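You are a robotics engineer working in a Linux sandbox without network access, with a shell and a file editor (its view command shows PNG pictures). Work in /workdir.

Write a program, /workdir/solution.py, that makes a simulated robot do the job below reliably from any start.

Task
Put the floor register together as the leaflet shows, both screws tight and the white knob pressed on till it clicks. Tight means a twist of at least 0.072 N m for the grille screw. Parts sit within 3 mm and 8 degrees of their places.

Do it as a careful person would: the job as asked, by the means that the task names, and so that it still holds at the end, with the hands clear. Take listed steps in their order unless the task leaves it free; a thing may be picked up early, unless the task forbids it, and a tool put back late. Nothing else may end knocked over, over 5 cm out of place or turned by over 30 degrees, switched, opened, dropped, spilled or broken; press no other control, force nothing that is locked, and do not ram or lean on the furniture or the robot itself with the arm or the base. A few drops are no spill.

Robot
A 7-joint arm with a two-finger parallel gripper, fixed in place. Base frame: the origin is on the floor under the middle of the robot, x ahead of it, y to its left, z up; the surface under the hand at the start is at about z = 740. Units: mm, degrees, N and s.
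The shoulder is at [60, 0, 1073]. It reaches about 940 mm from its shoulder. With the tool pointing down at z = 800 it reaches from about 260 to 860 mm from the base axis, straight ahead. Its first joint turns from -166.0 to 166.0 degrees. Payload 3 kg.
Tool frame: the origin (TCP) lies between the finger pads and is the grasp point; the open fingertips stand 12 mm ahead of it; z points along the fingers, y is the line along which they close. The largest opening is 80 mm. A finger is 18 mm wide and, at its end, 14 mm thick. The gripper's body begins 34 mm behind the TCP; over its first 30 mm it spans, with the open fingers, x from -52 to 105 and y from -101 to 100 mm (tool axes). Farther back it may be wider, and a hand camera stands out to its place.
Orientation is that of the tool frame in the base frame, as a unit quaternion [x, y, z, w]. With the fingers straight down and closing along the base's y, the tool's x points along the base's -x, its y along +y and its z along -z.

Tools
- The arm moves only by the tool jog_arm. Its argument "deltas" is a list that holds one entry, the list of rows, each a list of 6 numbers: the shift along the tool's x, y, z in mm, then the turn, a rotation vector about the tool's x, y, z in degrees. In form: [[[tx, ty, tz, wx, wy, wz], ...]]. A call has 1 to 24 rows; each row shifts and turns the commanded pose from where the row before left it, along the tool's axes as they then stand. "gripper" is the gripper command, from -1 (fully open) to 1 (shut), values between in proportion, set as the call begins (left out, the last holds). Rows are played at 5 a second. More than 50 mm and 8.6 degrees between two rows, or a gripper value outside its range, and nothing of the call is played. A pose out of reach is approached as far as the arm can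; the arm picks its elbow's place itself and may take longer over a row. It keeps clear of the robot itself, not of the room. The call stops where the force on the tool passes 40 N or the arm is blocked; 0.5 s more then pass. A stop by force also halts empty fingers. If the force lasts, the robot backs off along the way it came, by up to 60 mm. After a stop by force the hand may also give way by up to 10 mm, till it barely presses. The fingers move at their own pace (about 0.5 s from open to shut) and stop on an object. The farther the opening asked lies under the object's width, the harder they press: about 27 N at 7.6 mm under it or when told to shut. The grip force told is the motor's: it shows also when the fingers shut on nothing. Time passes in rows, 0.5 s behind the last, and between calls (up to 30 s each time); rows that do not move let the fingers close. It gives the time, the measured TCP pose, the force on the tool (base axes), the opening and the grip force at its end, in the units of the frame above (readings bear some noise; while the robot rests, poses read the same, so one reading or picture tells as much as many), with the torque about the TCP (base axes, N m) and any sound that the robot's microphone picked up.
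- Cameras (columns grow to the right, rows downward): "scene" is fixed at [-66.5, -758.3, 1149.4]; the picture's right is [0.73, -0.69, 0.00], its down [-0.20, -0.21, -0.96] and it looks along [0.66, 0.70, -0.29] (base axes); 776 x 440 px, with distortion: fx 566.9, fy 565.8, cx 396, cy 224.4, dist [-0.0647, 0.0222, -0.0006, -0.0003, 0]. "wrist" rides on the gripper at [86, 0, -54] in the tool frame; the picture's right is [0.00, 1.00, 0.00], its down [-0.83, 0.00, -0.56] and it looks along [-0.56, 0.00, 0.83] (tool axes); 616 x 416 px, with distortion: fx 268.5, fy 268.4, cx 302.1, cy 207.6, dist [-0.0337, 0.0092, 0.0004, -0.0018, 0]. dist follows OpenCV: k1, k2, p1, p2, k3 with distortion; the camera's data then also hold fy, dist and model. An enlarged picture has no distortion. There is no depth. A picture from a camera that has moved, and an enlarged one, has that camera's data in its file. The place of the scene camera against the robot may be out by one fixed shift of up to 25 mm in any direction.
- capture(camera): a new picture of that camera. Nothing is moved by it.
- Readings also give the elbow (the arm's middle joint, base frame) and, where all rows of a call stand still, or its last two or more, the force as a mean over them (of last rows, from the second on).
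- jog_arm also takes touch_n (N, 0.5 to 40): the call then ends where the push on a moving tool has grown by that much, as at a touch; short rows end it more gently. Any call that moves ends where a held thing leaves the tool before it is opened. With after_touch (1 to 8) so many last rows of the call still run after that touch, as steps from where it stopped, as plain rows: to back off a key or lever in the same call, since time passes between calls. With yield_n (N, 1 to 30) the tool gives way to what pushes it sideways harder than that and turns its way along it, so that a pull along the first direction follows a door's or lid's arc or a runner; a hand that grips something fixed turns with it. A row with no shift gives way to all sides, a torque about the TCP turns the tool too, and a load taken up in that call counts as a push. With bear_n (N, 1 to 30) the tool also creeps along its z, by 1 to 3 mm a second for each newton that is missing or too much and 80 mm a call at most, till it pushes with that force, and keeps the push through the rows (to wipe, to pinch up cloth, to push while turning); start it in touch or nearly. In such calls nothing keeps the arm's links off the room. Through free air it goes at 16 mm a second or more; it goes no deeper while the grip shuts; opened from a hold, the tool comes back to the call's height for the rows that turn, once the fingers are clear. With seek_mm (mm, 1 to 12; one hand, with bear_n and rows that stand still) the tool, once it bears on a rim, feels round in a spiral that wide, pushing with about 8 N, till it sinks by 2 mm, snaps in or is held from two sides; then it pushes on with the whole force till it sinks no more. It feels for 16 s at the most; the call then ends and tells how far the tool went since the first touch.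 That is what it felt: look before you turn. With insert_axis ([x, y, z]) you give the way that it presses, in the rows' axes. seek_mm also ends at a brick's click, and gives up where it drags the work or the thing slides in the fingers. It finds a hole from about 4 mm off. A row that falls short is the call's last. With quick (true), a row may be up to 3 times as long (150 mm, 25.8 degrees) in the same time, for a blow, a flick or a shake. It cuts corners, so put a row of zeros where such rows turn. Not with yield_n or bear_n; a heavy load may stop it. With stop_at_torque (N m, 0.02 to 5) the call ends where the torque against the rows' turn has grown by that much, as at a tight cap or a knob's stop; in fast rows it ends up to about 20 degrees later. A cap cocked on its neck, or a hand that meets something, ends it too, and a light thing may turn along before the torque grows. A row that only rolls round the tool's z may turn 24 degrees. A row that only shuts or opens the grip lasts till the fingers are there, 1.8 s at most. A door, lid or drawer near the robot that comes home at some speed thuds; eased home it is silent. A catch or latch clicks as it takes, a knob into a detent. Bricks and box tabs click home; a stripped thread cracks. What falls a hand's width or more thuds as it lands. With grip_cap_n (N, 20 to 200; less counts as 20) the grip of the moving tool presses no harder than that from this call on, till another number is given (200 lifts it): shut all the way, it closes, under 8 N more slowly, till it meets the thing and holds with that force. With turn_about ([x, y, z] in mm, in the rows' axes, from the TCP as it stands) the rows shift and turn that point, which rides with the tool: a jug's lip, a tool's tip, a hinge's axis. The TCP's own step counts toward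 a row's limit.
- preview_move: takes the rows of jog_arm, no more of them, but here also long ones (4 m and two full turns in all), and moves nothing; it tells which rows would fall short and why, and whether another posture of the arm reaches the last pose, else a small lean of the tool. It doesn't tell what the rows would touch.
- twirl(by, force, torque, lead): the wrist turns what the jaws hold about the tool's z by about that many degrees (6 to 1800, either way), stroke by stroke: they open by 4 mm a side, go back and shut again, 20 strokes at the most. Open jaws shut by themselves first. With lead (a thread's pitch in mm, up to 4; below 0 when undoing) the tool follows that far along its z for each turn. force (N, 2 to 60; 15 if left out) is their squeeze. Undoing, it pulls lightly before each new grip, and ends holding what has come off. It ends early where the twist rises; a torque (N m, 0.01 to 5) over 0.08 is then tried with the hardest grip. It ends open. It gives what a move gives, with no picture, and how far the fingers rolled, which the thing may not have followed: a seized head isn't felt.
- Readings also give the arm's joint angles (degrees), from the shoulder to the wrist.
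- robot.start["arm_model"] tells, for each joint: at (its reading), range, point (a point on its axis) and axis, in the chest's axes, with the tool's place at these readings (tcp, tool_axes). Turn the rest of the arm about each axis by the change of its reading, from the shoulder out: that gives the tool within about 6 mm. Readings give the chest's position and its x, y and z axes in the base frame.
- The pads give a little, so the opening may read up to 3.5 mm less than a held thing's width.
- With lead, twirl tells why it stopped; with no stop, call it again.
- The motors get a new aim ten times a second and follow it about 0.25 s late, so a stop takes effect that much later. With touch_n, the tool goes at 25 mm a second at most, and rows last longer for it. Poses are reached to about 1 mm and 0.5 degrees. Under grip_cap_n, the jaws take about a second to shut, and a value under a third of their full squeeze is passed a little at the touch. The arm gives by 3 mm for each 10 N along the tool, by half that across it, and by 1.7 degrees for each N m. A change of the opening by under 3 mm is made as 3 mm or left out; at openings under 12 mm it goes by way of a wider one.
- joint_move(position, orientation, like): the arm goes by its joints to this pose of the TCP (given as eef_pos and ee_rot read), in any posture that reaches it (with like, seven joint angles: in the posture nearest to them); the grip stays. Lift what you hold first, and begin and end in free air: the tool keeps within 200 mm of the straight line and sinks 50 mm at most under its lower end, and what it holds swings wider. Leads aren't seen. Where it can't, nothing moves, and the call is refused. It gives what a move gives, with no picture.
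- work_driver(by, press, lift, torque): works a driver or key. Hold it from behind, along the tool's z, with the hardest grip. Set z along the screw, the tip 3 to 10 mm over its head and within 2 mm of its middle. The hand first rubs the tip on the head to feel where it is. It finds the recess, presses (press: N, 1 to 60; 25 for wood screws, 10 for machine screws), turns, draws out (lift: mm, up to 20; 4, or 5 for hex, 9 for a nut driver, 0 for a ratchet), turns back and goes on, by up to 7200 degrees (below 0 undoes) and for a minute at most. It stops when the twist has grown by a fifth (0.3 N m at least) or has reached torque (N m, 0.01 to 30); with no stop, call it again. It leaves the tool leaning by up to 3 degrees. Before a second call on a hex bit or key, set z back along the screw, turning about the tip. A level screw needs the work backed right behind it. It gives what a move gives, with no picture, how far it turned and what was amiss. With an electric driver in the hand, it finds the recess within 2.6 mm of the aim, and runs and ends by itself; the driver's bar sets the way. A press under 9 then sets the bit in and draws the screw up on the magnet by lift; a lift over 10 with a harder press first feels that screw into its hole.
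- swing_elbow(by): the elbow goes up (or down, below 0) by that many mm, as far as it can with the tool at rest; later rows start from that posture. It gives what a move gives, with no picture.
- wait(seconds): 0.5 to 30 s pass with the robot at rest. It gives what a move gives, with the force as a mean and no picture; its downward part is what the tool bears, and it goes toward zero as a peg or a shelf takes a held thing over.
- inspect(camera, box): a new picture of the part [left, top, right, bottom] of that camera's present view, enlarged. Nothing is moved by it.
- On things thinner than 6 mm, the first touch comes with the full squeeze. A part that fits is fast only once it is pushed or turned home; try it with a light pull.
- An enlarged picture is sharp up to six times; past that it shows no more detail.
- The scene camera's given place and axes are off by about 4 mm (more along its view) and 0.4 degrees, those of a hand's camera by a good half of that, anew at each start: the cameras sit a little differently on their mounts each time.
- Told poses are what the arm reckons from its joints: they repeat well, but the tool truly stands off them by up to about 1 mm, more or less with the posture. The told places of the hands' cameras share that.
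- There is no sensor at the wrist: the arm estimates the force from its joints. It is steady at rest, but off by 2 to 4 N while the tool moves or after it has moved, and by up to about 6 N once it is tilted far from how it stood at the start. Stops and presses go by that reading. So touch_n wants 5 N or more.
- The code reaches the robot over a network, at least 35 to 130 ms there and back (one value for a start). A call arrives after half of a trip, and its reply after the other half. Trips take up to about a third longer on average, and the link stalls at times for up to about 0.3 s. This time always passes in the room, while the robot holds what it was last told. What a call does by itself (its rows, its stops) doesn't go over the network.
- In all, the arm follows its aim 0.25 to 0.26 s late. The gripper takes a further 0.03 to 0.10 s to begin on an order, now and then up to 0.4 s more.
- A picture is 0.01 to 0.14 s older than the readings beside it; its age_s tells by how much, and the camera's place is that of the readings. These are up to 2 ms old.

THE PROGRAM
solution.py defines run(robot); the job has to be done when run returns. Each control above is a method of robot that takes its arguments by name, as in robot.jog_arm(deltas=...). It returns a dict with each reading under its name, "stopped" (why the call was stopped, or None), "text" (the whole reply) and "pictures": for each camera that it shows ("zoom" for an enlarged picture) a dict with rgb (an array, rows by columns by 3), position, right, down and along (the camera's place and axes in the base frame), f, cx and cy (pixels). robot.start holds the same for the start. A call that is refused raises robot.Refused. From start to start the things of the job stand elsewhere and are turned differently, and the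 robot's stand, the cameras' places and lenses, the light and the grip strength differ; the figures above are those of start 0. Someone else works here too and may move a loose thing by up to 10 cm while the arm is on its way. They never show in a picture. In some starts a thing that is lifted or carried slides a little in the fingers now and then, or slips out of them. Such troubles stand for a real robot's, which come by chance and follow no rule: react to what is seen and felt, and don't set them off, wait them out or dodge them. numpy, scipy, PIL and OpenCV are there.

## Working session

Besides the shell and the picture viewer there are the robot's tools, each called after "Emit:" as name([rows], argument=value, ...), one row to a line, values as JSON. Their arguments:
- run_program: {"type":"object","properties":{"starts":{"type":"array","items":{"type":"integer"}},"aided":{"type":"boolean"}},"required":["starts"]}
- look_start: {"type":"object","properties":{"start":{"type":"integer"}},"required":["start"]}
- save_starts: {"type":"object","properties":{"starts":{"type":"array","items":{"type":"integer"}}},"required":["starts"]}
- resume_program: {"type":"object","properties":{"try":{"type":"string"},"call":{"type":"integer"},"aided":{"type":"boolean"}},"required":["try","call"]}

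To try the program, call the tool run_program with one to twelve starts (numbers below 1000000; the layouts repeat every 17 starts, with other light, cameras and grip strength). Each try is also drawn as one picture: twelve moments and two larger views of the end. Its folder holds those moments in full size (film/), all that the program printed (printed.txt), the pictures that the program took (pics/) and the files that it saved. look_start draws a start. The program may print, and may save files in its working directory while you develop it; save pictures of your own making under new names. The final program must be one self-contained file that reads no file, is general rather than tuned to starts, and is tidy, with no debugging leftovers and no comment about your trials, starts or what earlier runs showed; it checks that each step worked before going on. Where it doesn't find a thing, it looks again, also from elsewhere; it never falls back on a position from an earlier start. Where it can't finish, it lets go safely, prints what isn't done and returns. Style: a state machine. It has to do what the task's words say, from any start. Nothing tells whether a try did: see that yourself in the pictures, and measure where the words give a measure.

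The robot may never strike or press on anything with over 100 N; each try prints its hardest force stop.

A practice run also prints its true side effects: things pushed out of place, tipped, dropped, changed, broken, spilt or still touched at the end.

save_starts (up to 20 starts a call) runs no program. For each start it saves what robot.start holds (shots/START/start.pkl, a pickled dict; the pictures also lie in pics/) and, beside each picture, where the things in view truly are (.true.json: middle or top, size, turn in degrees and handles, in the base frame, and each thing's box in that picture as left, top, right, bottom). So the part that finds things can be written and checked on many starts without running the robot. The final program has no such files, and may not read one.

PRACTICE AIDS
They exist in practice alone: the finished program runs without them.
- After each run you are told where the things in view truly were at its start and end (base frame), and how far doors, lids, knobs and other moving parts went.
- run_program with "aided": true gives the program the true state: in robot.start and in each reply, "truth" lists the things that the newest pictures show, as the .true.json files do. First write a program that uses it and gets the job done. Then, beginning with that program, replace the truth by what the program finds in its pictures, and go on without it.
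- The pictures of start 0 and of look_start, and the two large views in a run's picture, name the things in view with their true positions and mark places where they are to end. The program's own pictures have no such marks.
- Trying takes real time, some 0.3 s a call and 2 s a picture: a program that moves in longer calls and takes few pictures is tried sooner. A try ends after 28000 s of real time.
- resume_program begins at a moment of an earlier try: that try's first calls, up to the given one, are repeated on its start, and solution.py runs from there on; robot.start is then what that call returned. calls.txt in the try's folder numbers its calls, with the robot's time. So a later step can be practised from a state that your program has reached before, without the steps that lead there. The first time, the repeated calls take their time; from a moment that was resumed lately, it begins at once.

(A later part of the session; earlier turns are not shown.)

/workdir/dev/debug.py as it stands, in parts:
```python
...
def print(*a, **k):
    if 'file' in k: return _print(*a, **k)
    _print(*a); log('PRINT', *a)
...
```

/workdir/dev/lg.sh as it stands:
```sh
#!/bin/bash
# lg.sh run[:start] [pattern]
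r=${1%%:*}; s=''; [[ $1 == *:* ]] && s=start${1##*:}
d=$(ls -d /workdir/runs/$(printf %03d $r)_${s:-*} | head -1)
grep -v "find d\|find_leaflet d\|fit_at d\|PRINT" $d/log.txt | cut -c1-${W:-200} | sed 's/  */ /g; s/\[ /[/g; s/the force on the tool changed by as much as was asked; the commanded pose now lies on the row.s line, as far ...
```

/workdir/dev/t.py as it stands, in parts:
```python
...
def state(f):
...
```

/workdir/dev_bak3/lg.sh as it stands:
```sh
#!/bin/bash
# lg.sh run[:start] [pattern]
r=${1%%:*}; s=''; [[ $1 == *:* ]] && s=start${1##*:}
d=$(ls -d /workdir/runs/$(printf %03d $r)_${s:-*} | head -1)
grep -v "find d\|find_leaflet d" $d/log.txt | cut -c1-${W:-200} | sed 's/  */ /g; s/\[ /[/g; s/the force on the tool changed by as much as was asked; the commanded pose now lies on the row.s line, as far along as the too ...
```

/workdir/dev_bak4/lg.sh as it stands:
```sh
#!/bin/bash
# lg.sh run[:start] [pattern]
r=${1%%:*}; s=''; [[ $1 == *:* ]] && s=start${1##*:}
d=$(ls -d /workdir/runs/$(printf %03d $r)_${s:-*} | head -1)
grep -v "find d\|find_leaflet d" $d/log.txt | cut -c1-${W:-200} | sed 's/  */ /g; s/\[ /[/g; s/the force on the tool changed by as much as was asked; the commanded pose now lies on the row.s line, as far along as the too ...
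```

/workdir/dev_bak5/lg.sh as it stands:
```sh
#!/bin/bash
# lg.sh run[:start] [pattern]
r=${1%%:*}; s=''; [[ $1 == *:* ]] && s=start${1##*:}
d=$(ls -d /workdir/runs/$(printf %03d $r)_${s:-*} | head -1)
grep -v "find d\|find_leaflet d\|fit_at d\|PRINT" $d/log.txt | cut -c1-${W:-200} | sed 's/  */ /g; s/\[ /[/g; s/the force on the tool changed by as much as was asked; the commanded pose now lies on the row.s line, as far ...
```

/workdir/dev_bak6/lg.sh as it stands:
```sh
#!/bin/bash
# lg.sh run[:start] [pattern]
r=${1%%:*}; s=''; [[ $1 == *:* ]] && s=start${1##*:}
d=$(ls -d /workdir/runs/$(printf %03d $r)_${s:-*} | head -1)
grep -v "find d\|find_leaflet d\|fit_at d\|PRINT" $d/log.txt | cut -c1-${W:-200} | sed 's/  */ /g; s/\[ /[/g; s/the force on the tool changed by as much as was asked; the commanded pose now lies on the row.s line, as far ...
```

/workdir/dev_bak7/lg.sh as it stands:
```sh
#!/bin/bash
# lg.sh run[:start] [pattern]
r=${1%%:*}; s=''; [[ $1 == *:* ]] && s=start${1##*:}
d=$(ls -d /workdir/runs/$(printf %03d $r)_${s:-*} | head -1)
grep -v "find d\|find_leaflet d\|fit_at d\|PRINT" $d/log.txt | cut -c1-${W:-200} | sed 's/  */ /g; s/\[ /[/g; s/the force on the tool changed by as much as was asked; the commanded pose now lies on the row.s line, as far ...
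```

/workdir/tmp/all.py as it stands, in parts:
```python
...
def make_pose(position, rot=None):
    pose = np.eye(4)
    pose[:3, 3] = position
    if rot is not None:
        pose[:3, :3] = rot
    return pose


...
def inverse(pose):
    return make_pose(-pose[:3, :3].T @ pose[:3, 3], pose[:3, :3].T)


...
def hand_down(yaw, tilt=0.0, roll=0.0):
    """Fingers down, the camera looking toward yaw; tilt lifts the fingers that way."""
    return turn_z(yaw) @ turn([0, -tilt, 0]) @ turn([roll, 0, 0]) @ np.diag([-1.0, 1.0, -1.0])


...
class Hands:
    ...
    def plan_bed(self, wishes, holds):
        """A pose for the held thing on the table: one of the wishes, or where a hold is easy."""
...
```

Emit:
run_program(starts=[197,198,199,200,201,202,203,204,205,206,207,208])

```text
start 197: the program ran to its end; ended at 931 s after 487 calls; force stops 0; side effects: none; picture: runs/053_start197/film.png
truly, at the start (base frame, mm): louver middle [402.0, 328.0, 750.0], turned -83.0 degrees; louver middle [481.0, 446.0, 750.0], turned -88.0 degrees; louver middle [524.0, 583.0, 750.0], turned -133.0 degrees; louver middle [352.0, 441.0, 750.0], turned 143.0 degrees; louver middle [511.0, 342.0, 750.0], turned 25.0 degrees; louver middle [362.0, 583.0, 750.0], turned 64.0 degrees; louver middle [643.0, 354.0, 750.0], turned -156.0 degrees; tie bar middle [566.0, -289.0, 772.0], turned -81.0 degrees; floor grille middle [397.0, 87.0, 745.0], turned -90.0 degrees; grille screw middle [642.0, -244.0, 743.0], turned -99.0 degrees; grille screw middle [658.0, -354.0, 743.0], turned -17.0 degrees; slide knob middle [754.0, -251.0, 749.0], turned -102.0 degrees; leaflet middle [753.0, 15.0, 873.0], turned -89.0 degrees; register frame middle [545.0, 100.0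, 768.0], turned -90.0 degrees; screw block middle [490.0, -190.0, 749.0], turned -90.0 degrees; slotted block middle [566.0, -289.0, 749.0], turned -81.0 degrees
truly, at the end (base frame, mm): louver middle [546.0, 142.0, 762.0], turned -90.0 degrees; louver middle [545.0, 226.0, 762.0], turned -90.0 degrees; louver middle [545.0, 184.0, 762.0], turned -90.0 degrees; louver middle [545.0, 57.0, 762.0], turned -90.0 degrees; louver middle [545.0, 16.0, 762.0], turned -90.0 degrees; louver middle [545.0, 99.0, 762.0], turned -90.0 degrees; tie bar middle [582.0, 430.0, 742.0], turned -90.0 degrees; floor grille middle [397.0, 87.0, 745.0], turned -90.0 degrees; grille screw middle [642.0, -244.0, 743.0], turned -99.0 degrees; grille screw middle [658.0, -354.0, 743.0], turned -17.0 degrees; slide knob middle [754.0, -251.0, 749.0], turned -102.0 degrees; register frame middle [545.0, 100.0, 768.0], turned -90.0 degrees
seat_bar: the arm stopped: the held thing left the tool (injected)
take_stray: the fingers missed the tie bar
Not done: the tie bar, the grille, the knob, 2 screws to put in, the tie bar to find or put in its place
calls 487 pics 90 sim 931s real 951s cpu 78s

start 198: the program ran to its end; ended at 849 s after 422 calls; force stops 0; side effects: none; picture: runs/053_start198/film.png
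truly, at the start (base frame, mm): louver middle [516.0, -21.0, 750.0], turned -127.0 degrees; louver middle [555.0, 143.0, 750.0], turned -47.0 degrees; louver middle [607.0, 96.0, 750.0], turned -50.0 degrees; louver middle [701.0, 137.0, 750.0], turned -138.0 degrees; louver middle [778.0, 77.0, 750.0], turned 126.0 degrees; louver middle [671.0, -53.0, 750.0], turned -5.0 degrees; louver middle [756.0, -147.0, 750.0], turned 175.0 degrees; tie bar middle [219.0, -581.0, 772.0], turned -125.0 degrees; floor grille middle [351.0, -184.0, 745.0], turned -142.0 degrees; grille screw middle [285.0, -173.0, 754.0], turned -79.0 degrees; grille screw middle [279.0, -217.0, 749.0], turned -176.0 degrees; slide knob middle [324.0, -449.0, 749.0], turned -38.0 degrees; register frame middle [491.0, -279.0, 768.0], turned -135.0 degrees; leaflet middle [598.0, -459.0, 873.0], turned -128.0 degrees
truly, at the end (base frame, mm): louver middle [581.0, -190.0, 762.0], turned -135.0 degrees; louver middle [462.0, -309.0, 762.0], turned -135.0 degrees; louver middle [492.0, -280.0, 762.0], turned -135.0 degrees; louver middle [551.0, -220.0, 762.0], turned -135.0 degrees; louver middle [522.0, -250.0, 762.0], turned -135.0 degrees; louver middle [432.0, -339.0, 762.0], turned -135.0 degrees; tie bar middle [99.0, -546.0, 742.0], turned 38.0 degrees; floor grille middle [351.0, -184.0, 745.0], turned -142.0 degrees; grille screw middle [285.0, -173.0, 754.0], turned -79.0 degrees; grille screw middle [279.0, -217.0, 749.0], turned -176.0 degrees; slotted block middle [219.0, -581.0, 749.0], turned -125.0 degrees; cross screwdriver middle [126.0, -431.0, 755.0], turned -133.0 degrees; screw block middle [257.0, -452.0, 749.0], turned -125.0 degrees
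seat_bar: the arm stopped: the held thing left the tool (injected)
Not done: the tie bar, the grille, the knob, 2 screws to put in, the tie bar to find or put in its place
calls 422 pics 84 sim 849s real 842s cpu 80s

start 199: the program ran to its end; ended at 1434 s after 653 calls; force stops 0; side effects: none; picture: runs/053_start199/film.png
truly, at the start (base frame, mm): louver middle [487.0, 535.0, 750.0], turned 157.0 degrees; louver middle [353.0, 334.0, 750.0], turned -15.0 degrees; louver middle [671.0, 276.0, 750.0], turned -7.0 degrees; louver middle [374.0, 496.0, 750.0], turned -18.0 degrees; louver middle [497.0, 277.0, 750.0], turned -103.0 degrees; louver middle [524.0, 352.0, 750.0], turned -90.0 degrees; louver middle [619.0, 477.0, 750.0], turned -53.0 degrees; tie bar middle [575.0, -278.0, 772.0], turned -92.0 degrees; floor grille middle [393.0, 31.0, 745.0], turned -93.0 degrees; grille screw middle [668.0, -34.0, 743.0], turned -123.0 degrees; grille screw middle [463.0, -326.0, 743.0], turned 93.0 degrees; slide knob middle [636.0, -106.0, 749.0], turned -104.0 degrees; register frame middle [545.0, 50.0, 768.0], turned -90.0 degrees
truly, at the end (base frame, mm): louver middle [545.0, 49.0, 762.0], turned -90.0 degrees; louver middle [545.0, 7.0, 762.0], turned -90.0 degrees; louver middle [545.0, -35.0, 762.0], turned -90.0 degrees; louver middle [546.0, 175.0, 762.0], turned -90.0 degrees; louver middle [545.0, -77.0, 762.0], turned -90.0 degrees; louver middle [545.0, 133.0, 762.0], turned -90.0 degrees; louver middle [545.0, 91.0, 762.0], turned -90.0 degrees; tie bar middle [545.0, 49.0, 786.0], turned -90.0 degrees; floor grille middle [545.0, 49.0, 795.0], turned -90.0 degrees; grille screw middle [545.0, 212.0,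 795.0], turned 60.0 degrees; grille screw middle [544.0, -114.0, 795.0], turned 94.0 degrees; slide knob middle [545.0, 49.0, 812.0], turned 36.0 degrees; register frame middle [545.0, 49.0, 768.0], turned -90.0 degrees; leaflet middle [819.0, 74.0, 873.0], turned -92.0 degrees; screw block middle [490.0, -240.0, 749.0], turned -90.0 degrees; slotted block middle [575.0, -278.0, 749.0], turned -92.0 degrees
take_louver: the fingers missed the louver
seat_bar: the arm stopped: the held thing left the tool (injected)
insert_screw: the arm stopped: the held thing left the tool (injected)
take_screw: the arm stopped: stopped in row 18: the held thing left the tool; the commanded pose is now the measured one
take_knob: the knob does not stand handy
lay_stray: the arm stopped: the held thing left the tool (injected)
calls 653 pics 104 sim 1434s real 2021s cpu 40s

start 200: the program ran to its end; ended at 1257 s after 539 calls; force stops 0; side effects: none; picture: runs/053_start200/film.png
truly, at the start (base frame, mm): louver middle [384.0, 322.0, 750.0], turned 109.0 degrees; louver middle [498.0, 448.0, 750.0], turned -92.0 degrees; louver middle [345.0, 485.0, 750.0], turned -110.0 degrees; louver middle [500.0, 587.0, 750.0], turned -136.0 degrees; louver middle [496.0, 344.0, 750.0], turned 154.0 degrees; louver middle [660.0, 358.0, 750.0], turned 2.0 degrees; louver middle [590.0, 356.0, 750.0], turned -12.0 degrees; tie bar middle [601.0, -258.0, 772.0], turned -85.0 degrees; floor grille middle [380.0, 61.0, 745.0], turned -97.0 degrees; grille screw middle [390.0, -329.0, 743.0], turned -106.0 degrees; slide knob middle [774.0, -211.0, 749.0], turned -164.0 degrees
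truly, at the end (base frame, mm): louver middle [545.0, -27.0, 762.0], turned -90.0 degrees; louver middle [545.0, 225.0, 762.0], turned -90.0 degrees; louver middle [545.0, 141.0, 762.0], turned -90.0 degrees; louver middle [545.0, 183.0, 762.0], turned -90.0 degrees; louver middle [545.0, 99.0, 762.0], turned -90.0 degrees; louver middle [544.0, 15.0, 762.0], turned -90.0 degrees; louver middle [545.0, 57.0, 762.0], turned -90.0 degrees; tie bar middle [545.0, 99.0, 786.0], turned 90.0 degrees; floor grille middle [545.0, 99.0, 795.0], turned -90.0 degrees; grille screw middle [544.0, 262.0, 795.0], turned 20.0 degrees; grille screw middle [545.0, -64.0, 795.0], turned -132.0 degrees; slide knob middle [545.0, 99.0, 812.0], turned -114.0 degrees; register frame middle [545.0, 99.0, 768.0], turned -90.0 degrees; leaflet middle [810.0, 169.0, 873.0], turned -85.0 degrees; screw block middle [488.0, -191.0, 749.0], turned -88.0 degrees; cross screwdriver middle [343.0, -253.0, 755.0], turned -92.0 degrees
clear_screws: the arm stopped: the held thing left the tool (injected)
set_knob_on: the arm stopped: the held thing left the tool (injected)
calls 539 pics 79 sim 1257s real 1773s cpu 27s

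start 201: the program ran to its end; ended at 1147 s after 573 calls; force stops 0; side effects: none; picture: runs/053_start201/film.png
truly, at the start (base frame, mm): louver middle [460.0, 284.0, 750.0], turned -84.0 degrees; louver middle [476.0, 359.0, 750.0], turned -86.0 degrees; louver middle [360.0, 320.0, 750.0], turned -11.0 degrees; louver middle [463.0, 481.0, 750.0], turned 64.0 degrees; louver middle [573.0, 526.0, 750.0], turned -16.0 degrees; louver middle [611.0, 397.0, 750.0], turned -89.0 degrees; louver middle [773.0, 327.0, 750.0], turned 99.0 degrees; tie bar middle [707.0, -301.0, 772.0], turned -93.0 degrees; floor grille middle [443.0, 55.0, 745.0], turned -87.0 degrees; grille screw middle [383.0, -90.0, 753.0], turned -144.0 degrees; grille screw middle [648.0, -215.0, 743.0], turned -95.0 degrees; slide knob middle [474.0, -172.0, 749.0], turned 37.0 degrees
truly, at the end (base frame, mm): louver middle [595.0, 134.0, 762.0], turned -90.0 degrees; louver middle [596.0, 49.0, 762.0], turned -90.0 degrees; louver middle [595.0, 92.0, 762.0], turned -90.0 degrees; louver middle [595.0, -34.0, 762.0], turned -90.0 degrees; louver middle [595.0, 176.0, 762.0], turned -90.0 degrees; louver middle [596.0, 8.0, 762.0], turned -90.0 degrees; tie bar middle [586.0, -385.0, 742.0], turned 61.0 degrees; floor grille middle [443.0, 55.0, 745.0], turned -87.0 degrees; grille screw middle [383.0, -90.0, 753.0], turned -144.0 degrees; grille screw middle [649.0, -200.0, 743.0], turned 178.0 degrees; slide knob middle [474.0, -172.0, 749.0], turned 37.0 degrees; cross screwdriver middle [449.0, -329.0, 755.0], turned -98.0 degrees; screw block middle [540.0, -240.0, 749.0], turned -90.0 degrees; slotted block middle [712.0, -302.0, 749.0], turned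 -96.0 degrees
take_louver: the fingers missed the louver
take_louver: the louver is not where it was
seat_louver: the arm stopped: stopped in row 7: the held thing left the tool; the commanded pose is now the measured one
seat_bar: the arm stopped: the held thing left the tool (injected)
take_stray: the fingers missed the tie bar
Not done: the tie bar, the grille, the knob, 2 screws to put in, the tie bar to find or put in its place
calls 573 pics 120 sim 1147s real 1031s cpu 125s

start 202: the program ran to its end; ended at 1348 s after 682 calls; force stops 0; side effects: none; picture: runs/053_start202/film.png
truly, at the start (base frame, mm): louver middle [343.0, 277.0, 750.0], turned -112.0 degrees; louver middle [397.0, 376.0, 750.0], turned -73.0 degrees; louver middle [421.0, 493.0, 750.0], turned -73.0 degrees; louver middle [360.0, 566.0, 750.0], turned -87.0 degrees; louver middle [654.0, 243.0, 750.0], turned -19.0 degrees; louver middle [495.0, 291.0, 750.0], turned -92.0 degrees; louver middle [594.0, 405.0, 750.0], turned -17.0 degrees; tie bar middle [582.0, -346.0, 772.0], turned -90.0 degrees; floor grille middle [369.0, 45.0, 745.0], turned -87.0 degrees; grille screw middle [485.0, -373.0, 743.0], turned -105.0 degrees; grille screw middle [645.0, -88.0, 743.0], turned 174.0 degrees; slide knob middle [749.0, -312.0, 749.0], turned -167.0 degrees; register frame middle [545.0, 50.0, 768.0], turned -90.0 degrees; leaflet middle [809.0, 9.0, 873.0], turned -90.0 degrees; screw block middle [490.0, -240.0, 749.0], turned -90.0 degrees; cross screwdriver middle [337.0, -284.0, 755.0], turned -74.0 degrees
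truly, at the end (base frame, mm): louver middle [545.0, 50.0, 762.0], turned -90.0 degrees; louver middle [545.0, 134.0, 762.0], turned -90.0 degrees; louver middle [546.0, 176.0, 762.0], turned -90.0 degrees; louver middle [545.0, 92.0, 762.0], turned -90.0 degrees; tie bar middle [470.0, -386.0, 751.0], turned -46.0 degrees; floor grille middle [369.0, 45.0, 745.0], turned -87.0 degrees; grille screw middle [485.0, -373.0, 743.0], turned -105.0 degrees; grille screw middle [645.0, -88.0, 743.0], turned 174.0 degrees; slide knob middle [749.0, -312.0, 749.0], turned -167.0 degrees; slotted block middle [582.0, -346.0, 749.0], turned -90.0 degrees; screw block middle [490.0, -240.0, 749.0], turned -90.0 degrees; cross screwdriver middle [351.0, -261.0, 755.0], turned -54.0 degrees
take_louver: the louver is not where it was
seat_louver: the arm stopped: stopped in row 5: the held thing left the tool; the commanded pose is now the measured one
take_louver: the arm stopped: stopped in row 5: the held thing left the tool; the commanded pose is now the measured one
seat_louver: the louver does not sit in the fingers as it should
seat_louver: the louver does not sit in the fingers as it should
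seat_louver: the arm stopped: stopped in row 7: the held thing left the tool; the commanded pose is now the measured one
seat_bar: the arm stopped: the held thing left the tool (injected)
Not done: the tie bar, the grille, the knob, 2 screws to put in, the tie bar to find or put in its place
calls 682 pics 140 sim 1348s real 1166s cpu 115s

start 203: the program ran to its end; ended at 1774 s after 783 calls; force stops 1, the hardest at 40 N; side effects: none; picture: runs/053_start203/film.png
truly, at the start (base frame, mm): louver middle [353.0, 407.0, 750.0], turned -84.0 degrees; louver middle [342.0, 487.0, 750.0], turned -87.0 degrees; louver middle [330.0, 578.0, 750.0], turned 87.0 degrees; louver middle [385.0, 648.0, 750.0], turned -93.0 degrees; louver middle [556.0, 460.0, 750.0], turned -93.0 degrees; louver middle [613.0, 636.0, 750.0], turned 173.0 degrees; louver middle [459.0, 716.0, 750.0], turned -94.0 degrees; tie bar middle [584.0, -152.0, 772.0], turned -91.0 degrees; floor grille middle [363.0, 188.0, 745.0], turned -91.0 degrees; grille screw middle [343.0, 127.0, 754.0], turned 96.0 degrees; slide knob middle [438.0, -196.0, 749.0], turned -5.0 degrees
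truly, at the end (base frame, mm): louver middle [545.0, 242.0, 762.0], turned -90.0 degrees; louver middle [545.0, 326.0, 762.0], turned -90.0 degrees; louver middle [544.0, 74.0, 762.0], turned -90.0 degrees; louver middle [545.0, 284.0, 762.0], turned -90.0 degrees; louver middle [545.0, 200.0, 762.0], turned -90.0 degrees; louver middle [545.0, 116.0, 762.0], turned -90.0 degrees; louver middle [545.0, 158.0, 762.0], turned -90.0 degrees; tie bar middle [545.0, 200.0, 786.0], turned -90.0 degrees; floor grille middle [545.0, 201.0, 795.0], turned -90.0 degrees; grille screw middle [544.0, 37.0, 795.0], turned -171.0 degrees; grille screw middle [545.0, 363.0, 795.0], turned -122.0 degrees; slide knob middle [545.0, 200.0, 812.0], turned -77.0 degrees; register frame middle [545.0, 200.0, 768.0], turned -90.0 degrees; leaflet middle [781.0, 102.0, 873.0], turned -89.0 degrees; screw block middle [491.0, -90.0, 749.0], turned -91.0 degrees; slotted block middle [583.0, -152.0, 749.0], turned -91.0 degrees
take_louver: no louver lies handy
seat_bar: the arm stopped: the held thing left the tool (injected)
clear_screws: the arm stopped: the held thing left the tool (injected)
take_screw: the screw is not where it was
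set_knob_on: the arm stopped: the held thing left the tool (injected)
calls 783 pics 122 sim 1774s real 2321s cpu 50s

start 204: the program ran to its end; ended at 951 s after 486 calls; force stops 0; side effects: none; picture: runs/053_start204/film.png
truly, at the start (base frame, mm): louver middle [441.0, 243.0, 750.0], turned -100.0 degrees; louver middle [470.0, 351.0, 750.0], turned -12.0 degrees; louver middle [382.0, 431.0, 750.0], turned 5.0 degrees; louver middle [496.0, 495.0, 750.0], turned -97.0 degrees; louver middle [653.0, 516.0, 750.0], turned -4.0 degrees; louver middle [687.0, 314.0, 750.0], turned 178.0 degrees; louver middle [593.0, 370.0, 750.0], turned 55.0 degrees; tie bar middle [724.0, -331.0, 772.0], turned -78.0 degrees; floor grille middle [430.0, 13.0, 745.0], turned -82.0 degrees; grille screw middle [697.0, -75.0, 744.0], turned -172.0 degrees; grille screw middle [484.0, -121.0, 754.0], turned 120.0 degrees; slide knob middle [587.0, -339.0, 749.0], turned 116.0 degrees
truly, at the end (base frame, mm): louver middle [595.0, -34.0, 762.0], turned -90.0 degrees; louver middle [596.0, 176.0, 762.0], turned -90.0 degrees; louver middle [595.0, 92.0, 762.0], turned -90.0 degrees; louver middle [596.0, 134.0, 762.0], turned -90.0 degrees; louver middle [595.0, 8.0, 762.0], turned -90.0 degrees; louver middle [596.0, 50.0, 762.0], turned -90.0 degrees; tie bar middle [444.0, -334.0, 742.0], turned -90.0 degrees; floor grille middle [430.0, 13.0, 745.0], turned -82.0 degrees; grille screw middle [484.0, -121.0, 754.0], turned 120.0 degrees; slide knob middle [587.0, -339.0, 749.0], turned 116.0 degrees; cross screwdriver middle [403.0, -293.0, 755.0], turned -83.0 degrees; screw block middle [540.0, -240.0, 749.0], turned -90.0 degrees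; slotted block middle [724.0, -331.0, 749.0], turned -78.0 degrees; register frame middle [595.0, 50.0, 768.0], turned -90.0 degrees
seat_bar: the arm stopped: the held thing left the tool (injected)
Not done: the tie bar, the grille, the knob, 2 screws to put in, the tie bar to find or put in its place
calls 486 pics 84 sim 951s real 945s cpu 71s

start 205: the program ran to its end; ended at 2505 s after 1212 calls; force stops 0; side effects: none; picture: runs/053_start205/film.png
truly, at the start (base frame, mm): louver middle [400.0, 294.0, 750.0], turned -92.0 degrees; louver middle [406.0, 361.0, 750.0], turned -91.0 degrees; louver middle [402.0, 431.0, 750.0], turned -89.0 degrees; louver middle [390.0, 534.0, 750.0], turned -15.0 degrees; louver middle [563.0, 535.0, 750.0], turned -54.0 degrees; louver middle [639.0, 314.0, 750.0], turned -173.0 degrees; louver middle [524.0, 323.0, 750.0], turned 179.0 degrees; tie bar middle [565.0, -329.0, 772.0], turned -91.0 degrees; floor grille middle [354.0, 72.0, 745.0], turned -88.0 degrees; grille screw middle [464.0, -22.0, 743.0], turned -169.0 degrees; grille screw middle [616.0, -395.0, 743.0], turned -72.0 degrees; slide knob middle [723.0, -288.0, 749.0], turned 21.0 degrees
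truly, at the end (base frame, mm): louver middle [545.0, 49.0, 762.0], turned -90.0 degrees; louver middle [545.0, 7.0, 762.0], turned -90.0 degrees; louver middle [545.0, 133.0, 762.0], turned -90.0 degrees; louver middle [545.0, -77.0, 762.0], turned -90.0 degrees; louver middle [545.0, 175.0, 762.0], turned -90.0 degrees; louver middle [545.0, 91.0, 762.0], turned -90.0 degrees; louver middle [545.0, -35.0, 762.0], turned -90.0 degrees; tie bar middle [545.0, 50.0, 786.0], turned -90.0 degrees; floor grille middle [545.0, 49.0, 795.0], turned 90.0 degrees; grille screw middle [544.0, -114.0, 795.0], turned 62.0 degrees; grille screw middle [545.0, 212.0, 795.0], turned 128.0 degrees; slide knob middle [545.0, 50.0, 812.0], turned -179.0 degrees; register frame middle [545.0, 49.0, 768.0], turned -90.0 degrees; leaflet middle [795.0, 42.0, 873.0], turned -91.0 degrees; screw block middle [490.0, -240.0, 749.0], turned -90.0 degrees; cross screwdriver middle [330.0, -292.0, 755.0], turned -86.0 degrees
take_louver: the arm stopped: stopped in row 5: the held thing left the tool; the commanded pose is now the measured one
insert_screw: the arm stopped: the held thing left the tool (injected)
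take_screw: the screw is not where it was
take_screw: the screw is not where it was
take_screw: the screw is not where it was
take_screw: the screw is not where it was
find_stray: the screw is nowhere in sight
take_screw: no screw in sight
take_screw: the screw is not where it was
set_knob_on: the arm stopped: the held thing left the tool (injected)
calls 1212 pics 265 sim 2504s real 2968s cpu 66s

start 206: the program ran to its end; ended at 910 s after 487 calls; force stops 0; side effects: none; picture: runs/053_start206/film.png
truly, at the start (base frame, mm): louver middle [400.0, 372.0, 750.0], turned -86.0 degrees; louver middle [385.0, 452.0, 750.0], turned 114.0 degrees; louver middle [459.0, 553.0, 750.0], turned -114.0 degrees; louver middle [331.0, 647.0, 750.0], turned 40.0 degrees; louver middle [656.0, 413.0, 750.0], turned 1.0 degrees; louver middle [559.0, 447.0, 750.0], turned -11.0 degrees; louver middle [682.0, 534.0, 750.0], turned 97.0 degrees; tie bar middle [571.0, -212.0, 772.0], turned -94.0 degrees; floor grille middle [372.0, 134.0, 745.0], turned -85.0 degrees; grille screw middle [682.0, -287.0, 743.0], turned -21.0 degrees; grille screw middle [647.0, -189.0, 743.0], turned 84.0 degrees; slide knob middle [419.0, -240.0, 749.0], turned -44.0 degrees; screw block middle [490.0, -140.0, 749.0], turned -90.0 degrees; register frame middle [545.0, 150.0, 768.0], turned -90.0 degrees; slotted block middle [571.0, -212.0, 749.0], turned -94.0 degrees; cross screwdriver middle [356.0, -222.0, 755.0], turned -83.0 degrees
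truly, at the end (base frame, mm): louver middle [545.0, 107.0, 762.0], turned -90.0 degrees; louver middle [545.0, 233.0, 762.0], turned -90.0 degrees; louver middle [545.0, 191.0, 762.0], turned -90.0 degrees; louver middle [545.0, 149.0, 762.0], turned -90.0 degrees; louver middle [545.0, 276.0, 762.0], turned -90.0 degrees; louver middle [545.0, 65.0, 762.0], turned -90.0 degrees; tie bar middle [666.0, -271.0, 745.0], turned -45.0 degrees; floor grille middle [372.0, 134.0, 745.0], turned -85.0 degrees; grille screw middle [689.0, -284.0, 743.0], turned 13.0 degrees; grille screw middle [647.0, -189.0, 743.0], turned 84.0 degrees; slide knob middle [419.0, -240.0, 749.0], turned -44.0 degrees; slotted block middle [570.0, -213.0, 749.0], turned -94.0 degrees; screw block middle [490.0, -140.0, 749.0], turned -90.0 degrees; leaflet middle [762.0, 49.0, 873.0], turned -87.0 degrees; cross screwdriver middle [356.0, -222.0, 755.0], turned -83.0 degrees; register frame middle [545.0, 150.0, 768.0], turned -90.0 degrees
take_louver: the fingers missed the louver
seat_bar: the arm stopped: the held thing left the tool (injected)
take_stray: something is in the way of the tie bar
take_stray: something is in the way of the tie bar
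take_stray: something is in the way of the tie bar
take_stray: something is in the way of the tie bar
take_stray: something is in the way of the tie bar
take_stray: something is in the way of the tie bar
Not done: the tie bar, the grille, the knob, 2 screws to put in, the tie bar to find or put in its place
calls 487 pics 91 sim 910s real 904s cpu 72s

start 207: the program ran to its end; ended at 2256 s after 1079 calls; force stops 0; side effects: none; picture: runs/053_start207/film.png
truly, at the start (base frame, mm): louver middle [501.0, -57.0, 750.0], turned -151.0 degrees; louver middle [605.0, -7.0, 750.0], turned -23.0 degrees; louver middle [736.0, 44.0, 750.0], turned 94.0 degrees; louver middle [575.0, 136.0, 750.0], turned 147.0 degrees; louver middle [601.0, -160.0, 750.0], turned 20.0 degrees; louver middle [712.0, -230.0, 750.0], turned -43.0 degrees; louver middle [678.0, -93.0, 750.0], turned 66.0 degrees; tie bar middle [286.0, -717.0, 772.0], turned -126.0 degrees; floor grille middle [271.0, -256.0, 745.0], turned -128.0 degrees; grille screw middle [272.0, -188.0, 750.0], turned 33.0 degrees; grille screw middle [398.0, -536.0, 743.0], turned 24.0 degrees; slide knob middle [247.0, -470.0, 749.0], turned -142.0 degrees; register frame middle [421.0, -350.0, 768.0], turned -135.0 degrees
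truly, at the end (base frame, mm): louver middle [450.0, -320.0, 762.0], turned -135.0 degrees; louver middle [361.0, -409.0, 762.0], turned -135.0 degrees; louver middle [420.0, -350.0, 762.0], turned -135.0 degrees; tie bar middle [420.0, -351.0, 786.0], turned 45.0 degrees; floor grille middle [420.0, -350.0, 795.0], turned -135.0 degrees; slide knob middle [193.0, -589.0, 749.0], turned 73.0 degrees; screw block middle [172.0, -518.0, 749.0], turned -140.0 degrees; slotted block middle [286.0, -717.0, 749.0], turned -126.0 degrees; cross screwdriver middle [28.0, -508.0, 755.0], turned -116.0 degrees; register frame middle [420.0, -350.0, 768.0], turned -135.0 degrees; leaflet middle [621.0, -537.0, 873.0], turned -135.0 degrees
seat_louver: the louver does not sit in the fingers as it should
seat_louver: the louver does not sit in the fingers as it should
take_louver: the louver is not where it was
seat_bar: the arm stopped: the held thing left the tool (injected)
seat_grille: the arm stopped: stopped in row 3: the held thing left the tool; the commanded pose is now the measured one
align_driver: the arm stopped: stopped in row 5: the held thing left the tool; the commanded pose is now the measured one
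align_driver: the arm stopped: stopped in row 20: the held thing left the tool; the commanded pose is now the measured one
take_knob: the knob does not stand handy
set_knob_on: the arm stopped: the held thing left the tool (injected)
take_knob: something is in the way of the knob
take_knob: something is in the way of the knob
take_knob: something is in the way of the knob
take_stray: something is in the way of the knob
take_stray: something is in the way of the knob
Not done: the knob, the knob to find or put in its place
calls 1079 pics 214 sim 2256s real 2743s cpu 96s

start 208: the program ran to its end; ended at 1572 s after 696 calls; force stops 0; side effects: none; picture: runs/053_start208/film.png
truly, at the start (base frame, mm): louver middle [452.0, 281.0, 750.0], turned -73.0 degrees; louver middle [815.0, 320.0, 750.0], turned -112.0 degrees; louver middle [704.0, 212.0, 750.0], turned 8.0 degrees; louver middle [588.0, 479.0, 750.0], turned 61.0 degrees; louver middle [390.0, 404.0, 750.0], turned -105.0 degrees; louver middle [600.0, 319.0, 750.0], turned -34.0 degrees; louver middle [387.0, 514.0, 750.0], turned -180.0 degrees; tie bar middle [669.0, -301.0, 772.0], turned -96.0 degrees; floor grille middle [416.0, 12.0, 745.0], turned -96.0 degrees; grille screw middle [582.0, -161.0, 743.0], turned 92.0 degrees; slide knob middle [598.0, -258.0, 749.0], turned 163.0 degrees; cross screwdriver middle [380.0, -301.0, 755.0], turned -96.0 degrees; screw block middle [540.0, -240.0, 749.0], turned -90.0 degrees; register frame middle [595.0, 50.0, 768.0], turned -90.0 degrees
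truly, at the end (base frame, mm): louver middle [595.0, -34.0, 762.0], turned -90.0 degrees; louver middle [595.0, 8.0, 762.0], turned -90.0 degrees; louver middle [595.0, 50.0, 762.0], turned -90.0 degrees; louver middle [595.0, -76.0, 762.0], turned -90.0 degrees; louver middle [595.0, 134.0, 762.0], turned -90.0 degrees; louver middle [595.0, 176.0, 762.0], turned -90.0 degrees; louver middle [595.0, 92.0, 762.0], turned -90.0 degrees; tie bar middle [595.0, 50.0, 786.0], turned -90.0 degrees; floor grille middle [594.0, 51.0, 795.0], turned -90.0 degrees; grille screw middle [595.0, 213.0, 795.0], turned -139.0 degrees; grille screw middle [594.0, -113.0, 795.0], turned 91.0 degrees; slide knob middle [595.0, 50.0, 812.0], turned -121.0 degrees; register frame middle [595.0, 50.0, 768.0], turned -90.0 degrees; leaflet middle [849.0, -17.0, 873.0], turned -90.0 degrees; screw block middle [540.0, -240.0, 749.0], turned -90.0 degrees
take_louver: the louver is not where it was
seat_bar: the arm stopped: the held thing left the tool (injected)
insert_screw: the arm stopped: the held thing left the tool (injected)
align_driver: the arm stopped: the held thing left the tool (injected)
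set_knob_on: the arm stopped: the held thing left the tool (injected)
calls 696 pics 110 sim 1572s real 2092s cpu 40s
```

```bash
cd /workdir; for s in 197 198 204; do echo == $s; W=175 dev/lg.sh 53:$s "SEARCH tie\|STEP .*stray\|TROUBLE" | grep -v "STEP find_stray" | sed 's/array//g' | head -14; done
```

```text
== 197
[187 317s] TROUBLE seat_bar the arm stopped: the held thing left the tool (injected)
[207 350s] SEARCH tie bar [269.33 14.71 120.22] -> (([267.78, 20.61, 5.49]), 'x', ([-0.46, -0.89, 0.04]), 'z', ([-0.89, 0.46, -0.03])) []
[207 350s] STEP take_stray
[216 370s] STEP lay_stray
[242 423s] SEARCH tie bar [-220.2 99.29 -1.39] -> (([-221.13, 99. , -0.83]), 'x', ([-0., 1., -0.]), 'z', ([1. , 0. , 0.08])) []
[242 423s] STEP take_stray
[253 449s] STEP lay_stray
[277 488s] SEARCH tie bar [-219.41 100.16 -1.55] -> (([-219.9 , 99.36, -0.68]), 'x', ([-0., 1., -0.]), 'z', ([0.99, 0. , 0.1 ])) []
[277 488s] STEP take_stray
[286 512s] STEP lay_stray
[310 552s] SEARCH tie bar [-219.2 54.98 -0.54] -> (([-219.61, 54.84, -0.6 ]), 'x', ([0.01, -1. , 0. ]), 'z', ([1. , 0.01, 0.05])) []
[310 552s] STEP take_stray
[318 575s] TROUBLE take_stray the fingers missed the tie bar
[338 607s] SEARCH tie bar [-219.61 54.84 -0.6 ] -> (([-219.49, 60.49, 0.54]), 'x', ([0.06, 1. , -0. ]), 'z', ([1. , -0.06, -0.01])) []
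== 198
[196 329s] TROUBLE seat_bar the arm stopped: the held thing left the tool (injected)
[216 361s] SEARCH tie bar [105.73 5.4 84.4 ] -> (([107.61, 6.62, 52.89]), 'x', ([0.71, -0.7 , -0. ]), 'z', ([0.69, 0.7 , 0.17])) []
[216 361s] STEP take_stray
[224 382s] STEP lay_stray
[248 424s] SEARCH tie bar [440.14 -81.76 0.41] -> (([439.35, -87.96, 2.69]), 'x', ([1. , 0. , 0.01]), 'z', ([-0. , 1. , -0.08])) []
[248 424s] STEP take_stray
[248 424s] STEP push_stray
[271 475s] SEARCH tie bar [439.35 -87.96 2.69] -> (([449.68, -141.79, 3.09]), 'x', ([-0.99, 0.1 , -0. ]), 'z', ([0.1 , 0.99, -0.09])) []
[271 475s] STEP take_stray
[271 475s] STEP push_stray
[295 529s] SEARCH tie bar [449.68 -141.79 3.09] -> (([455.82, -91.5 , 0.53]), 'x', ([-0.99, -0.16, -0.01]), 'z', ([-0.16, 0.99, -0.04])) []
[295 529s] STEP take_stray
[295 529s] STEP push_stray
[318 582s] SEARCH tie bar [455.82 -91.5 0.53] -> (([459.95, -141.91, 0.97]), 'x', ([1. , -0.04, 0. ]), 'z', ([0.04, 1. , -0.05])) []
== 204
[195 347s] TROUBLE seat_bar the arm stopped: the held thing left the tool (injected)
[215 382s] SEARCH tie bar [363.24 124.04 47. ] -> (([364.21, 114.78, 10.13]), 'x', ([0.91, 0.41, 0.06]), 'z', ([0.41, -0.91, -0.01])) []
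[215 382s] STEP take_stray
[222 404s] STEP lay_stray
[246 447s] SEARCH tie bar [384.97 -124.6 -0.49] -> (([383.88, -123.39, 0.27]), 'x', ([1. , 0.01, -0. ]), 'z', ([0.01, -1. , 0.05])) []
[246 447s] STEP take_stray
[253 469s] STEP lay_stray
[277 511s] SEARCH tie bar [384.79 -125.94 -0.51] -> (([384.17, -123.38, 2.18]), 'x', ([-1., 0., 0.]), 'z', ([-0. , -1. , -0.02])) []
[277 511s] STEP take_stray
[285 535s] STEP lay_stray
[309 578s] SEARCH tie bar [385.05 -124.31 0.53] -> (([383.95, -123.35, 1.53]), 'x', ([1. , 0.01, -0. ]), 'z', ([0.01, -1. , 0.01])) []
[309 578s] STEP take_stray
[316 600s] STEP lay_stray
[340 642s] SEARCH tie bar [384.37 -125.6 0.55] -> (([384.07, -125.8 , 0.83]), 'x', ([-1., -0., 0.]), 'z', ([0. , -1. , 0.03])) []
```

```bash
cd /workdir; W=175 dev/lg.sh 53:204 "." | awk -F'[][ ]' '$2>=246 && $2<=262' | grep -v "fit#" | sed 's/array//g' | head -30; cat > tmp/x.py <<'EOF'
exec(open('/workdir/dev/t.py').read())
for s,calls in ((204,(222,253,285)),(197,(216,253,286)),(198,(224,))):
    d=f'/workdir/runs/053_start{s}'
    for c in calls:
        job=state(f'{d}/state{c}.pkl'); h=job.held.pose
        job.arm.width=13
        bed=job.plan_bed([],[make_pose([0,0,18],hand_down(side)) for side in (0,180)])
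        print(s,c,'hold pos',h[:3,3],'z',h[:3,2],'tcp in bar',inverse(h)[:3,3],'grip fingers',job.arm.aim[:3,2],'| bed z',bed[:3,2],'fingers',(bed@inverse(h))[:3,2])
EOF
python3 tmp/x.py
```

```text
[246 447s] SEARCH tie bar [384.97 -124.6 -0.49] -> (([383.88, -123.39, 0.27]), 'x', ([1. , 0.01, -0. ]), 'z', ([0.01, -1. , 0.05])) []
[246 447s] STEP take_stray
[249 461s] feel [-0. -0. -36.] False h 26.1 aim [0.23 0.01 -0.68] F [2.3, 0.0, 0.9]
[250 462s] settle 1 miss [0.33 0.01 -0.48 0.14 0. 0.01] aim [0.33 0.01 -0.48] j [15. 45. -50. 130. 65. 38. -86.]
[251 465s] jog_arm {'touch_n': 6} -> stopped in row 11: the force on the tool changed by as much as was asked; the commanded pose now lies on the row's line, as far along 
[251 465s] feel [-0. -0. -16.5] True h 12.3 aim [0. 0. 0.] F [1.4, 0.7, 0.5]
[252 466s] grip 0 -> 15.4 28.0
[253 469s] STEP lay_stray
[255 474s] feel [-0. -0. -17.] False h 46.4 aim [-0.08 -0.64 -0.3 ] F [1.2, 0.1, 0.6]
[256 477s] jog_arm {'touch_n': 6} -> stopped in row 11: the force on the tool changed by as much as was asked; the commanded pose now lies on the row's line, as far along 
[256 477s] feel [-0. -0. -16.] True h 34.7 aim [0. 0. 0.] F [1.1, 0.8, 1.7]
[257 478s] grip 27.4 -> 27.5 0.0
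[259 481s] STEP find_stray
204 222 hold pos [-34.93   0.    14.91] z [ 0.97 -0.   -0.23] tcp in bar [ 0.    6.48 37.42] grip fingers [ 0.25  0.04 -0.97] | bed z [-0.51  0.    0.86] fingers [-0.72  0.   -0.69]
204 253 hold pos [-37.42  -0.    12.03] z [ 1.    0.   -0.05] tcp in bar [-0.   10.   38.01] grip fingers [-0.  0. -1.] | bed z [-0.65  0.    0.76] fingers [-0.72  0.   -0.69]
204 285 hold pos [-37.96   0.    10.55] z [ 1.   -0.    0.01] tcp in bar [ -0.   -10.92  37.86] grip fingers [ 0.  0. -1.] | bed z [-0.7   0.    0.71] fingers [-0.72  0.   -0.69]
197 216 hold pos [-37.68  -0.    -0.53] z [0.96 0.   0.28] tcp in bar [-0.    9.98 36.33] grip fingers [ 0.08  0.24 -0.97] | bed z [-0.   -0.87  0.5 ] fingers [-0.   -0.72 -0.69]
197 253 hold pos [-38.68  -0.    -3.18] z [0.92 0.   0.39] tcp in bar [ 0.   12.15 36.85] grip fingers [ 0.   -0.47 -0.88] | bed z [-0.   -0.92  0.39] fingers [-0.   -0.72 -0.69]
197 286 hold pos [-38.29   0.    -3.33] z [ 0.93 -0.    0.38] tcp in bar [ 0.   11.34 36.73] grip fingers [-0.   -0.47 -0.88] | bed z [-0.   -0.91  0.4 ] fingers [-0.   -0.72 -0.69]
198 224 hold pos [18.03  0.   40.07] z [-0.64 -0.   -0.77] tcp in bar [ -0.   -11.77  42.33] grip fingers [-0.    0.65 -0.76] | bed z [ 0.02 -0.02  1.  ] fingers [ 0.43 -0.44 -0.79]
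```

```bash
cd /workdir; for s in 201 202 206; do echo == $s; W=175 dev/lg.sh 53:$s "SEARCH tie\|STEP push_stray\|STEP lay_stray\|TROUBLE.*bar" | sed 's/array//g' | awk -F'[][ ]' '$2>=170' | head -11; done; W=175 dev/lg.sh 53:206 "SURVEY" | head -1;  W=400 dev/lg.sh 53:206 "SURVEY" | head -1 | cut -c170-; W=175 dev/lg.sh 53:206 "." | grep -B5 -m1 "TROUBLE take_stray some"
```

```text
== 201
[178 325s] STEP lay_stray
[317 567s] TROUBLE seat_bar the arm stopped: the held thing left the tool (injected)
[337 600s] SEARCH tie bar [280.8 90.24 46.34] -> (([281.28, 70.85, 17.31]), 'x', ([-1. , 0.05, -0.01]), 'z', ([-0.03, -0.3 , 0.95])) []
[345 622s] TROUBLE take_stray the fingers missed the tie bar
[374 675s] SEARCH tie bar [281.28 70.85 17.31] -> (([280.6, 88.4, 1. ]), 'x', ([1. , -0.05, 0.01]), 'z', ([-0.05, -1. , -0.03])) []
[374 675s] STEP push_stray
[397 732s] SEARCH tie bar [280.6 88.4 1. ] -> (([338.85, 85.18, 1.42]), 'x', ([-1. , 0.06, -0.01]), 'z', ([-0.06, -1. , -0.04])) []
[397 732s] STEP push_stray
[421 790s] SEARCH tie bar [338.85 85.18 1.42] -> (([321.69, 73.85, 1.4 ]), 'x', ([0.94, -0.35, 0.01]), 'z', ([-0.35, -0.94, -0.04])) []
[421 790s] STEP push_stray
[445 845s] SEARCH tie bar [321.69 73.85 1.4 ] -> (([331.04, 43.83, 9.51]), 'x', ([-0.87, 0.49, 0.01]), 'z', ([-0.48, -0.85, -0.21])) []
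== 202
[366 650s] TROUBLE seat_bar the arm stopped: the held thing left the tool (injected)
[386 685s] SEARCH tie bar [330.36 30.91 46.4 ] -> (([332.88, 22.9 , 10.84]), 'x', ([0.83, 0.55, -0.08]), 'z', ([0.56, -0.81, 0.2 ])) []
[395 708s] STEP lay_stray
[437 787s] SEARCH tie bar [439.88 -80.03 0.66] -> (([439.16, -80.34, 0.79]), 'x', ([-0.71, -0.71, 0. ]), 'z', ([0.71, -0.71, -0.01])) []
[437 787s] STEP push_stray
[478 877s] SEARCH tie bar [439.16 -80.34 0.79] -> (([434.96, -134.25, 1.51]), 'x', ([0.78, 0.63, -0. ]), 'z', ([0.63, -0.78, -0.05])) []
[478 877s] STEP push_stray
[502 938s] SEARCH tie bar [434.96 -134.25 1.51] -> (([432.61, -169.15, 1.51]), 'x', ([-0.88, -0.47, 0. ]), 'z', ([0.47, -0.88, -0.02])) []
[510 960s] STEP lay_stray
[535 1011s] SEARCH tie bar [438.79 -80.82 -0.5 ] -> (([433.61, -77.96, 1.93]), 'x', ([0.72, 0.7 , -0. ]), 'z', ([0.69, -0.72, -0.07])) []
[535 1011s] STEP push_stray
== 206
[222 391s] TROUBLE seat_bar the arm stopped: the held thing left the tool (injected)
[242 421s] SEARCH tie bar [180.94 13.24 85.69] -> (([205.6 , 9.16, 41.43]), 'x', ([-0.91, 0.32, 0.28]), 'z', ([0.3 , 0.95, -0.1 ])) []
[249 440s] STEP lay_stray
[275 489s] SEARCH tie bar [441.29 98.53 10.69] -> (([441.44, 99.87, 13.79]), 'x', ([0.01, 1. , -0.09]), 'z', ([1. , -0.01, -0.01])) []
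[284 510s] STEP lay_stray
[309 556s] SEARCH tie bar [440.87 101.98 7.29] -> (([436.34, 105.23, 6.44]), 'x', ([0.21, 0.98, -0.02]), 'z', ([0.97, -0.21, -0.1 ])) []
[317 575s] STEP lay_stray
[342 621s] SEARCH tie bar [439.58 99.42 4.63] -> (([439.16, 103.74, 4.57]), 'x', ([0.7 , 0.71, -0.02]), 'z', ([-0.71, 0.7 , -0.01])) []
[350 643s] TROUBLE take_stray something is in the way of the tie bar
[370 675s] SEARCH tie bar [439.16 103.74 4.57] -> (([439.57, 104.38, 5.7 ]), 'x', ([-0.7 , -0.71, 0.02]), 'z', ([-0.71, 0.7 , -0.11])) []
[378 697s] TROUBLE take_stray something is in the way of the tie bar
[19 25s] SURVEY [('leaflet', 104, 120, 4), ('grille', 16, -172, 5), ('tie bar', 362, 27, 176), ('driver', 296, -198, 7), ('louver', -296, 14, 79), ('louver', -403, -85, -25), 
-25), ('louver', -222, -144, 4), ('louver', -302, -159, -156), ('louver', -497, -214, 130), ('louver', -263, 110, 91), ('louver', -383, 137, -173), ('knob', 390, -126, 0), ('block', 291, -54, 0)]
[342 621s] STEP take_stray
[346 637s] feel [-0. -0. -36.] False h 28.4 aim [0.69 -0.84 -0.41] F [-0.8, 0.4, -0.6]
[349 641s] settle 3 miss [0.43 0.35 -0.25 -0.24 -0.12 -0.13] aim [0.84 -0.65 -0.68] j [-48. 56. 34. 88. -49. 59. -38.]
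[350 643s] jog_arm {'touch_n': 6} -> stopped in row 10: the force on the tool changed by as much as was asked; the commanded pose now lies on the row's line, as far along 
[350 643s] feel [-0. -0. -14.] True h 21.8 aim [0. 0. 0.] F [-0.9, 0.0, 1.8]
[350 643s] TROUBLE take_stray something is in the way of the tie bar
```

```bash
cd /workdir; W=190 dev/lg.sh 53:205 "SEARCH screw\|TROUBLE.*screw\|   locate \|SCREW refit" | sed 's/array//g' | awk -F'[][ ]' '$2>=300' | head -40; echo; W=190 dev/lg.sh 53:207 "SEARCH knob\|TROUBLE.*knob\|KNOB refit\|STEP .*stray" | sed 's/array//g' | awk -F'[][ ]' '$2>=700' | grep -v find_stray | head -24
```

```text
[328 572s] fit#84 SCREW refit d [0.18 -0.3 0. -0. -0. 1.53] score 0.76 n 197 at [418.8 -278.17 744.37] 104.9
[376 758s] fit#90 SCREW refit d [0.41 -0.3 0. 0. 0. -0.01] score 0.97 n 197 at [620.63 -388.6 744.34] -131.2
[387 775s] TROUBLE insert_screw the arm stopped: the held thing left the tool (injected)
[449 875s] SEARCH screw [335.91 -0.48 51.55] -> (([15.38, -24.09, 64.99]), 'x', ([-0. , -1. , 0.06]), 'z', ([-0. , 0.06, 1. ])) []
[455 887s] TROUBLE take_screw the screw is not where it was
[485 934s] SEARCH screw [15.38 -24.09 64.99] -> (([18.97, -29.56, 65.33]), 'x', ([-0.02, 1. , -0.02]), 'z', ([0. , 0.02, 1. ])) []
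[493 950s] TROUBLE take_screw the screw is not where it was
[528 1007s] SEARCH screw [18.97 -29.56 65.33] -> (([23.83, -31.39, 38.31]), 'x', ([0.01, 0.95, -0.31]), 'z', ([-0. , 0.31, 0.95])) []
[534 1016s] TROUBLE take_screw the screw is not where it was
[578 1093s] SEARCH screw [23.83 -31.39 38.31] -> (([15.34, -23.95, 65.75]), 'x', ([-0.01, -1. , -0.03]), 'z', ([0. , -0.03, 1. ])) []
[584 1105s] TROUBLE take_screw the screw is not where it was
[686 1269s] SEARCH screw [15.34 -23.95 65.75] -> None []
[686 1269s] TROUBLE find_stray the screw is nowhere in sight
[752 1366s] TROUBLE take_screw no screw in sight
[853 1544s] SEARCH screw [-163.66 -0.66 61. ] -> (([308.47, -14.47, 1.6 ]), 'x', ([-0.11, -0.93, 0.35]), 'z', ([0.12, 0.34, 0.93])) []
[859 1556s] TROUBLE take_screw the screw is not where it was
[870 1574s] SEARCH screw [308.47 -14.47 1.6 ] -> (([307.25, -15.77, 4.81]), 'x', ([-0.18, -0.86, 0.47]), 'z', ([0.13, 0.45, 0.88])) []
[900 1630s] SEARCH screw [329.82 99.79 7.69] -> (([326.82, 104.16, 3.24]), 'x', ([0.96, 0.19, -0.19]), 'z', ([0.18, 0.06, 0.98])) []
[909 1648s] fit#128 SCREW refit d [0.38 -0.1 0. -0. -0. -0.35] score 0.83 n 193 at [646.97 -276.52 744.34] -79.6

[838 1806s] STEP take_stray
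[847 1826s] STEP lay_stray
[871 1870s] TROUBLE take_knob the knob does not stand handy
[885 1894s] SEARCH knob [206.87 -37.4 0. ] -> (([206.97, -36.26, -2.5 ]), 'x', ([-0.71, 0.71, 0. ]), 'z', ([0., 0., 1.])) []
[885 1894s] STEP take_stray
[896 1917s] STEP lay_stray
[913 1946s] SEARCH knob [273.95 -34.64 18.9 ] -> (([277.54, 22.46, 9.15]), 'x', ([-0., -0., -1.]), 'z', ([-0.09, -1. , 0. ])) []
[913 1946s] STEP take_stray
[921 1966s] STEP lay_stray
[939 1997s] SEARCH knob [275.47 10.12 4.5 ] -> (([280.01, 16.89, -1.38]), 'x', ([-0.71, 0.71, 0. ]), 'z', ([0., 0., 1.])) []
[942 2001s] fit#149 KNOB refit d [-0.22 0.76 0. 0. 0. 0. ] score 0.93 n 112 at [232.74 -558.17 740. ] 0.0
[951 2015s] TROUBLE set_knob_on the arm stopped: the held thing left the tool (injected)
[965 2037s] SEARCH knob [251.35 -26.31 52.9 ] -> (([250.51, -19.02, -1.35]), 'x', ([-0.71, 0.71, 0. ]), 'z', ([0., 0., 1.])) []
[969 2046s] fit#150 KNOB refit d [-1.47 -0.5 0. 0. 0. 0. ] score 0.94 n 100 at [227.04 -513.17 740. ] 0.0
[971 2050s] TROUBLE take_knob something is in the way of the knob
[985 2075s] SEARCH knob [251.91 -19.71 0. ] -> (([250.6 , -19.33, -1.28]), 'x', ([-0.71, 0.71, 0. ]), 'z', ([0., 0., 1.])) []
[989 2086s] fit#151 KNOB refit d [-0.75 -1.33 0. 0. 0. 0. ] score 0.92 n 103 at [227.48 -513.84 740. ] 0.0
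[991 2090s] TROUBLE take_knob something is in the way of the knob
[1006 2117s] SEARCH knob [252.07 -18.92 0. ] -> (([250.48, -19.17, -1.31]), 'x', ([-0.71, 0.71, 0. ]), 'z', ([0., 0., 1.])) []
[1010 2126s] fit#152 KNOB refit d [-1.39 -0.91 0. 0. 0. 0. ] score 0.94 n 96 at [227.03 -513.44 740. ] 0.0
[1012 2131s] TROUBLE take_knob something is in the way of the knob
[1027 2157s] SEARCH knob [252.11 -19.51 0. ] -> (([250.5 , -19.07, -1.36]), 'x', ([-0.71, 0.71, 0. ]), 'z', ([0., 0., 1.])) []
[1027 2157s] STEP take_stray
[1030 2163s] TROUBLE take_stray something is in the way of the knob
```

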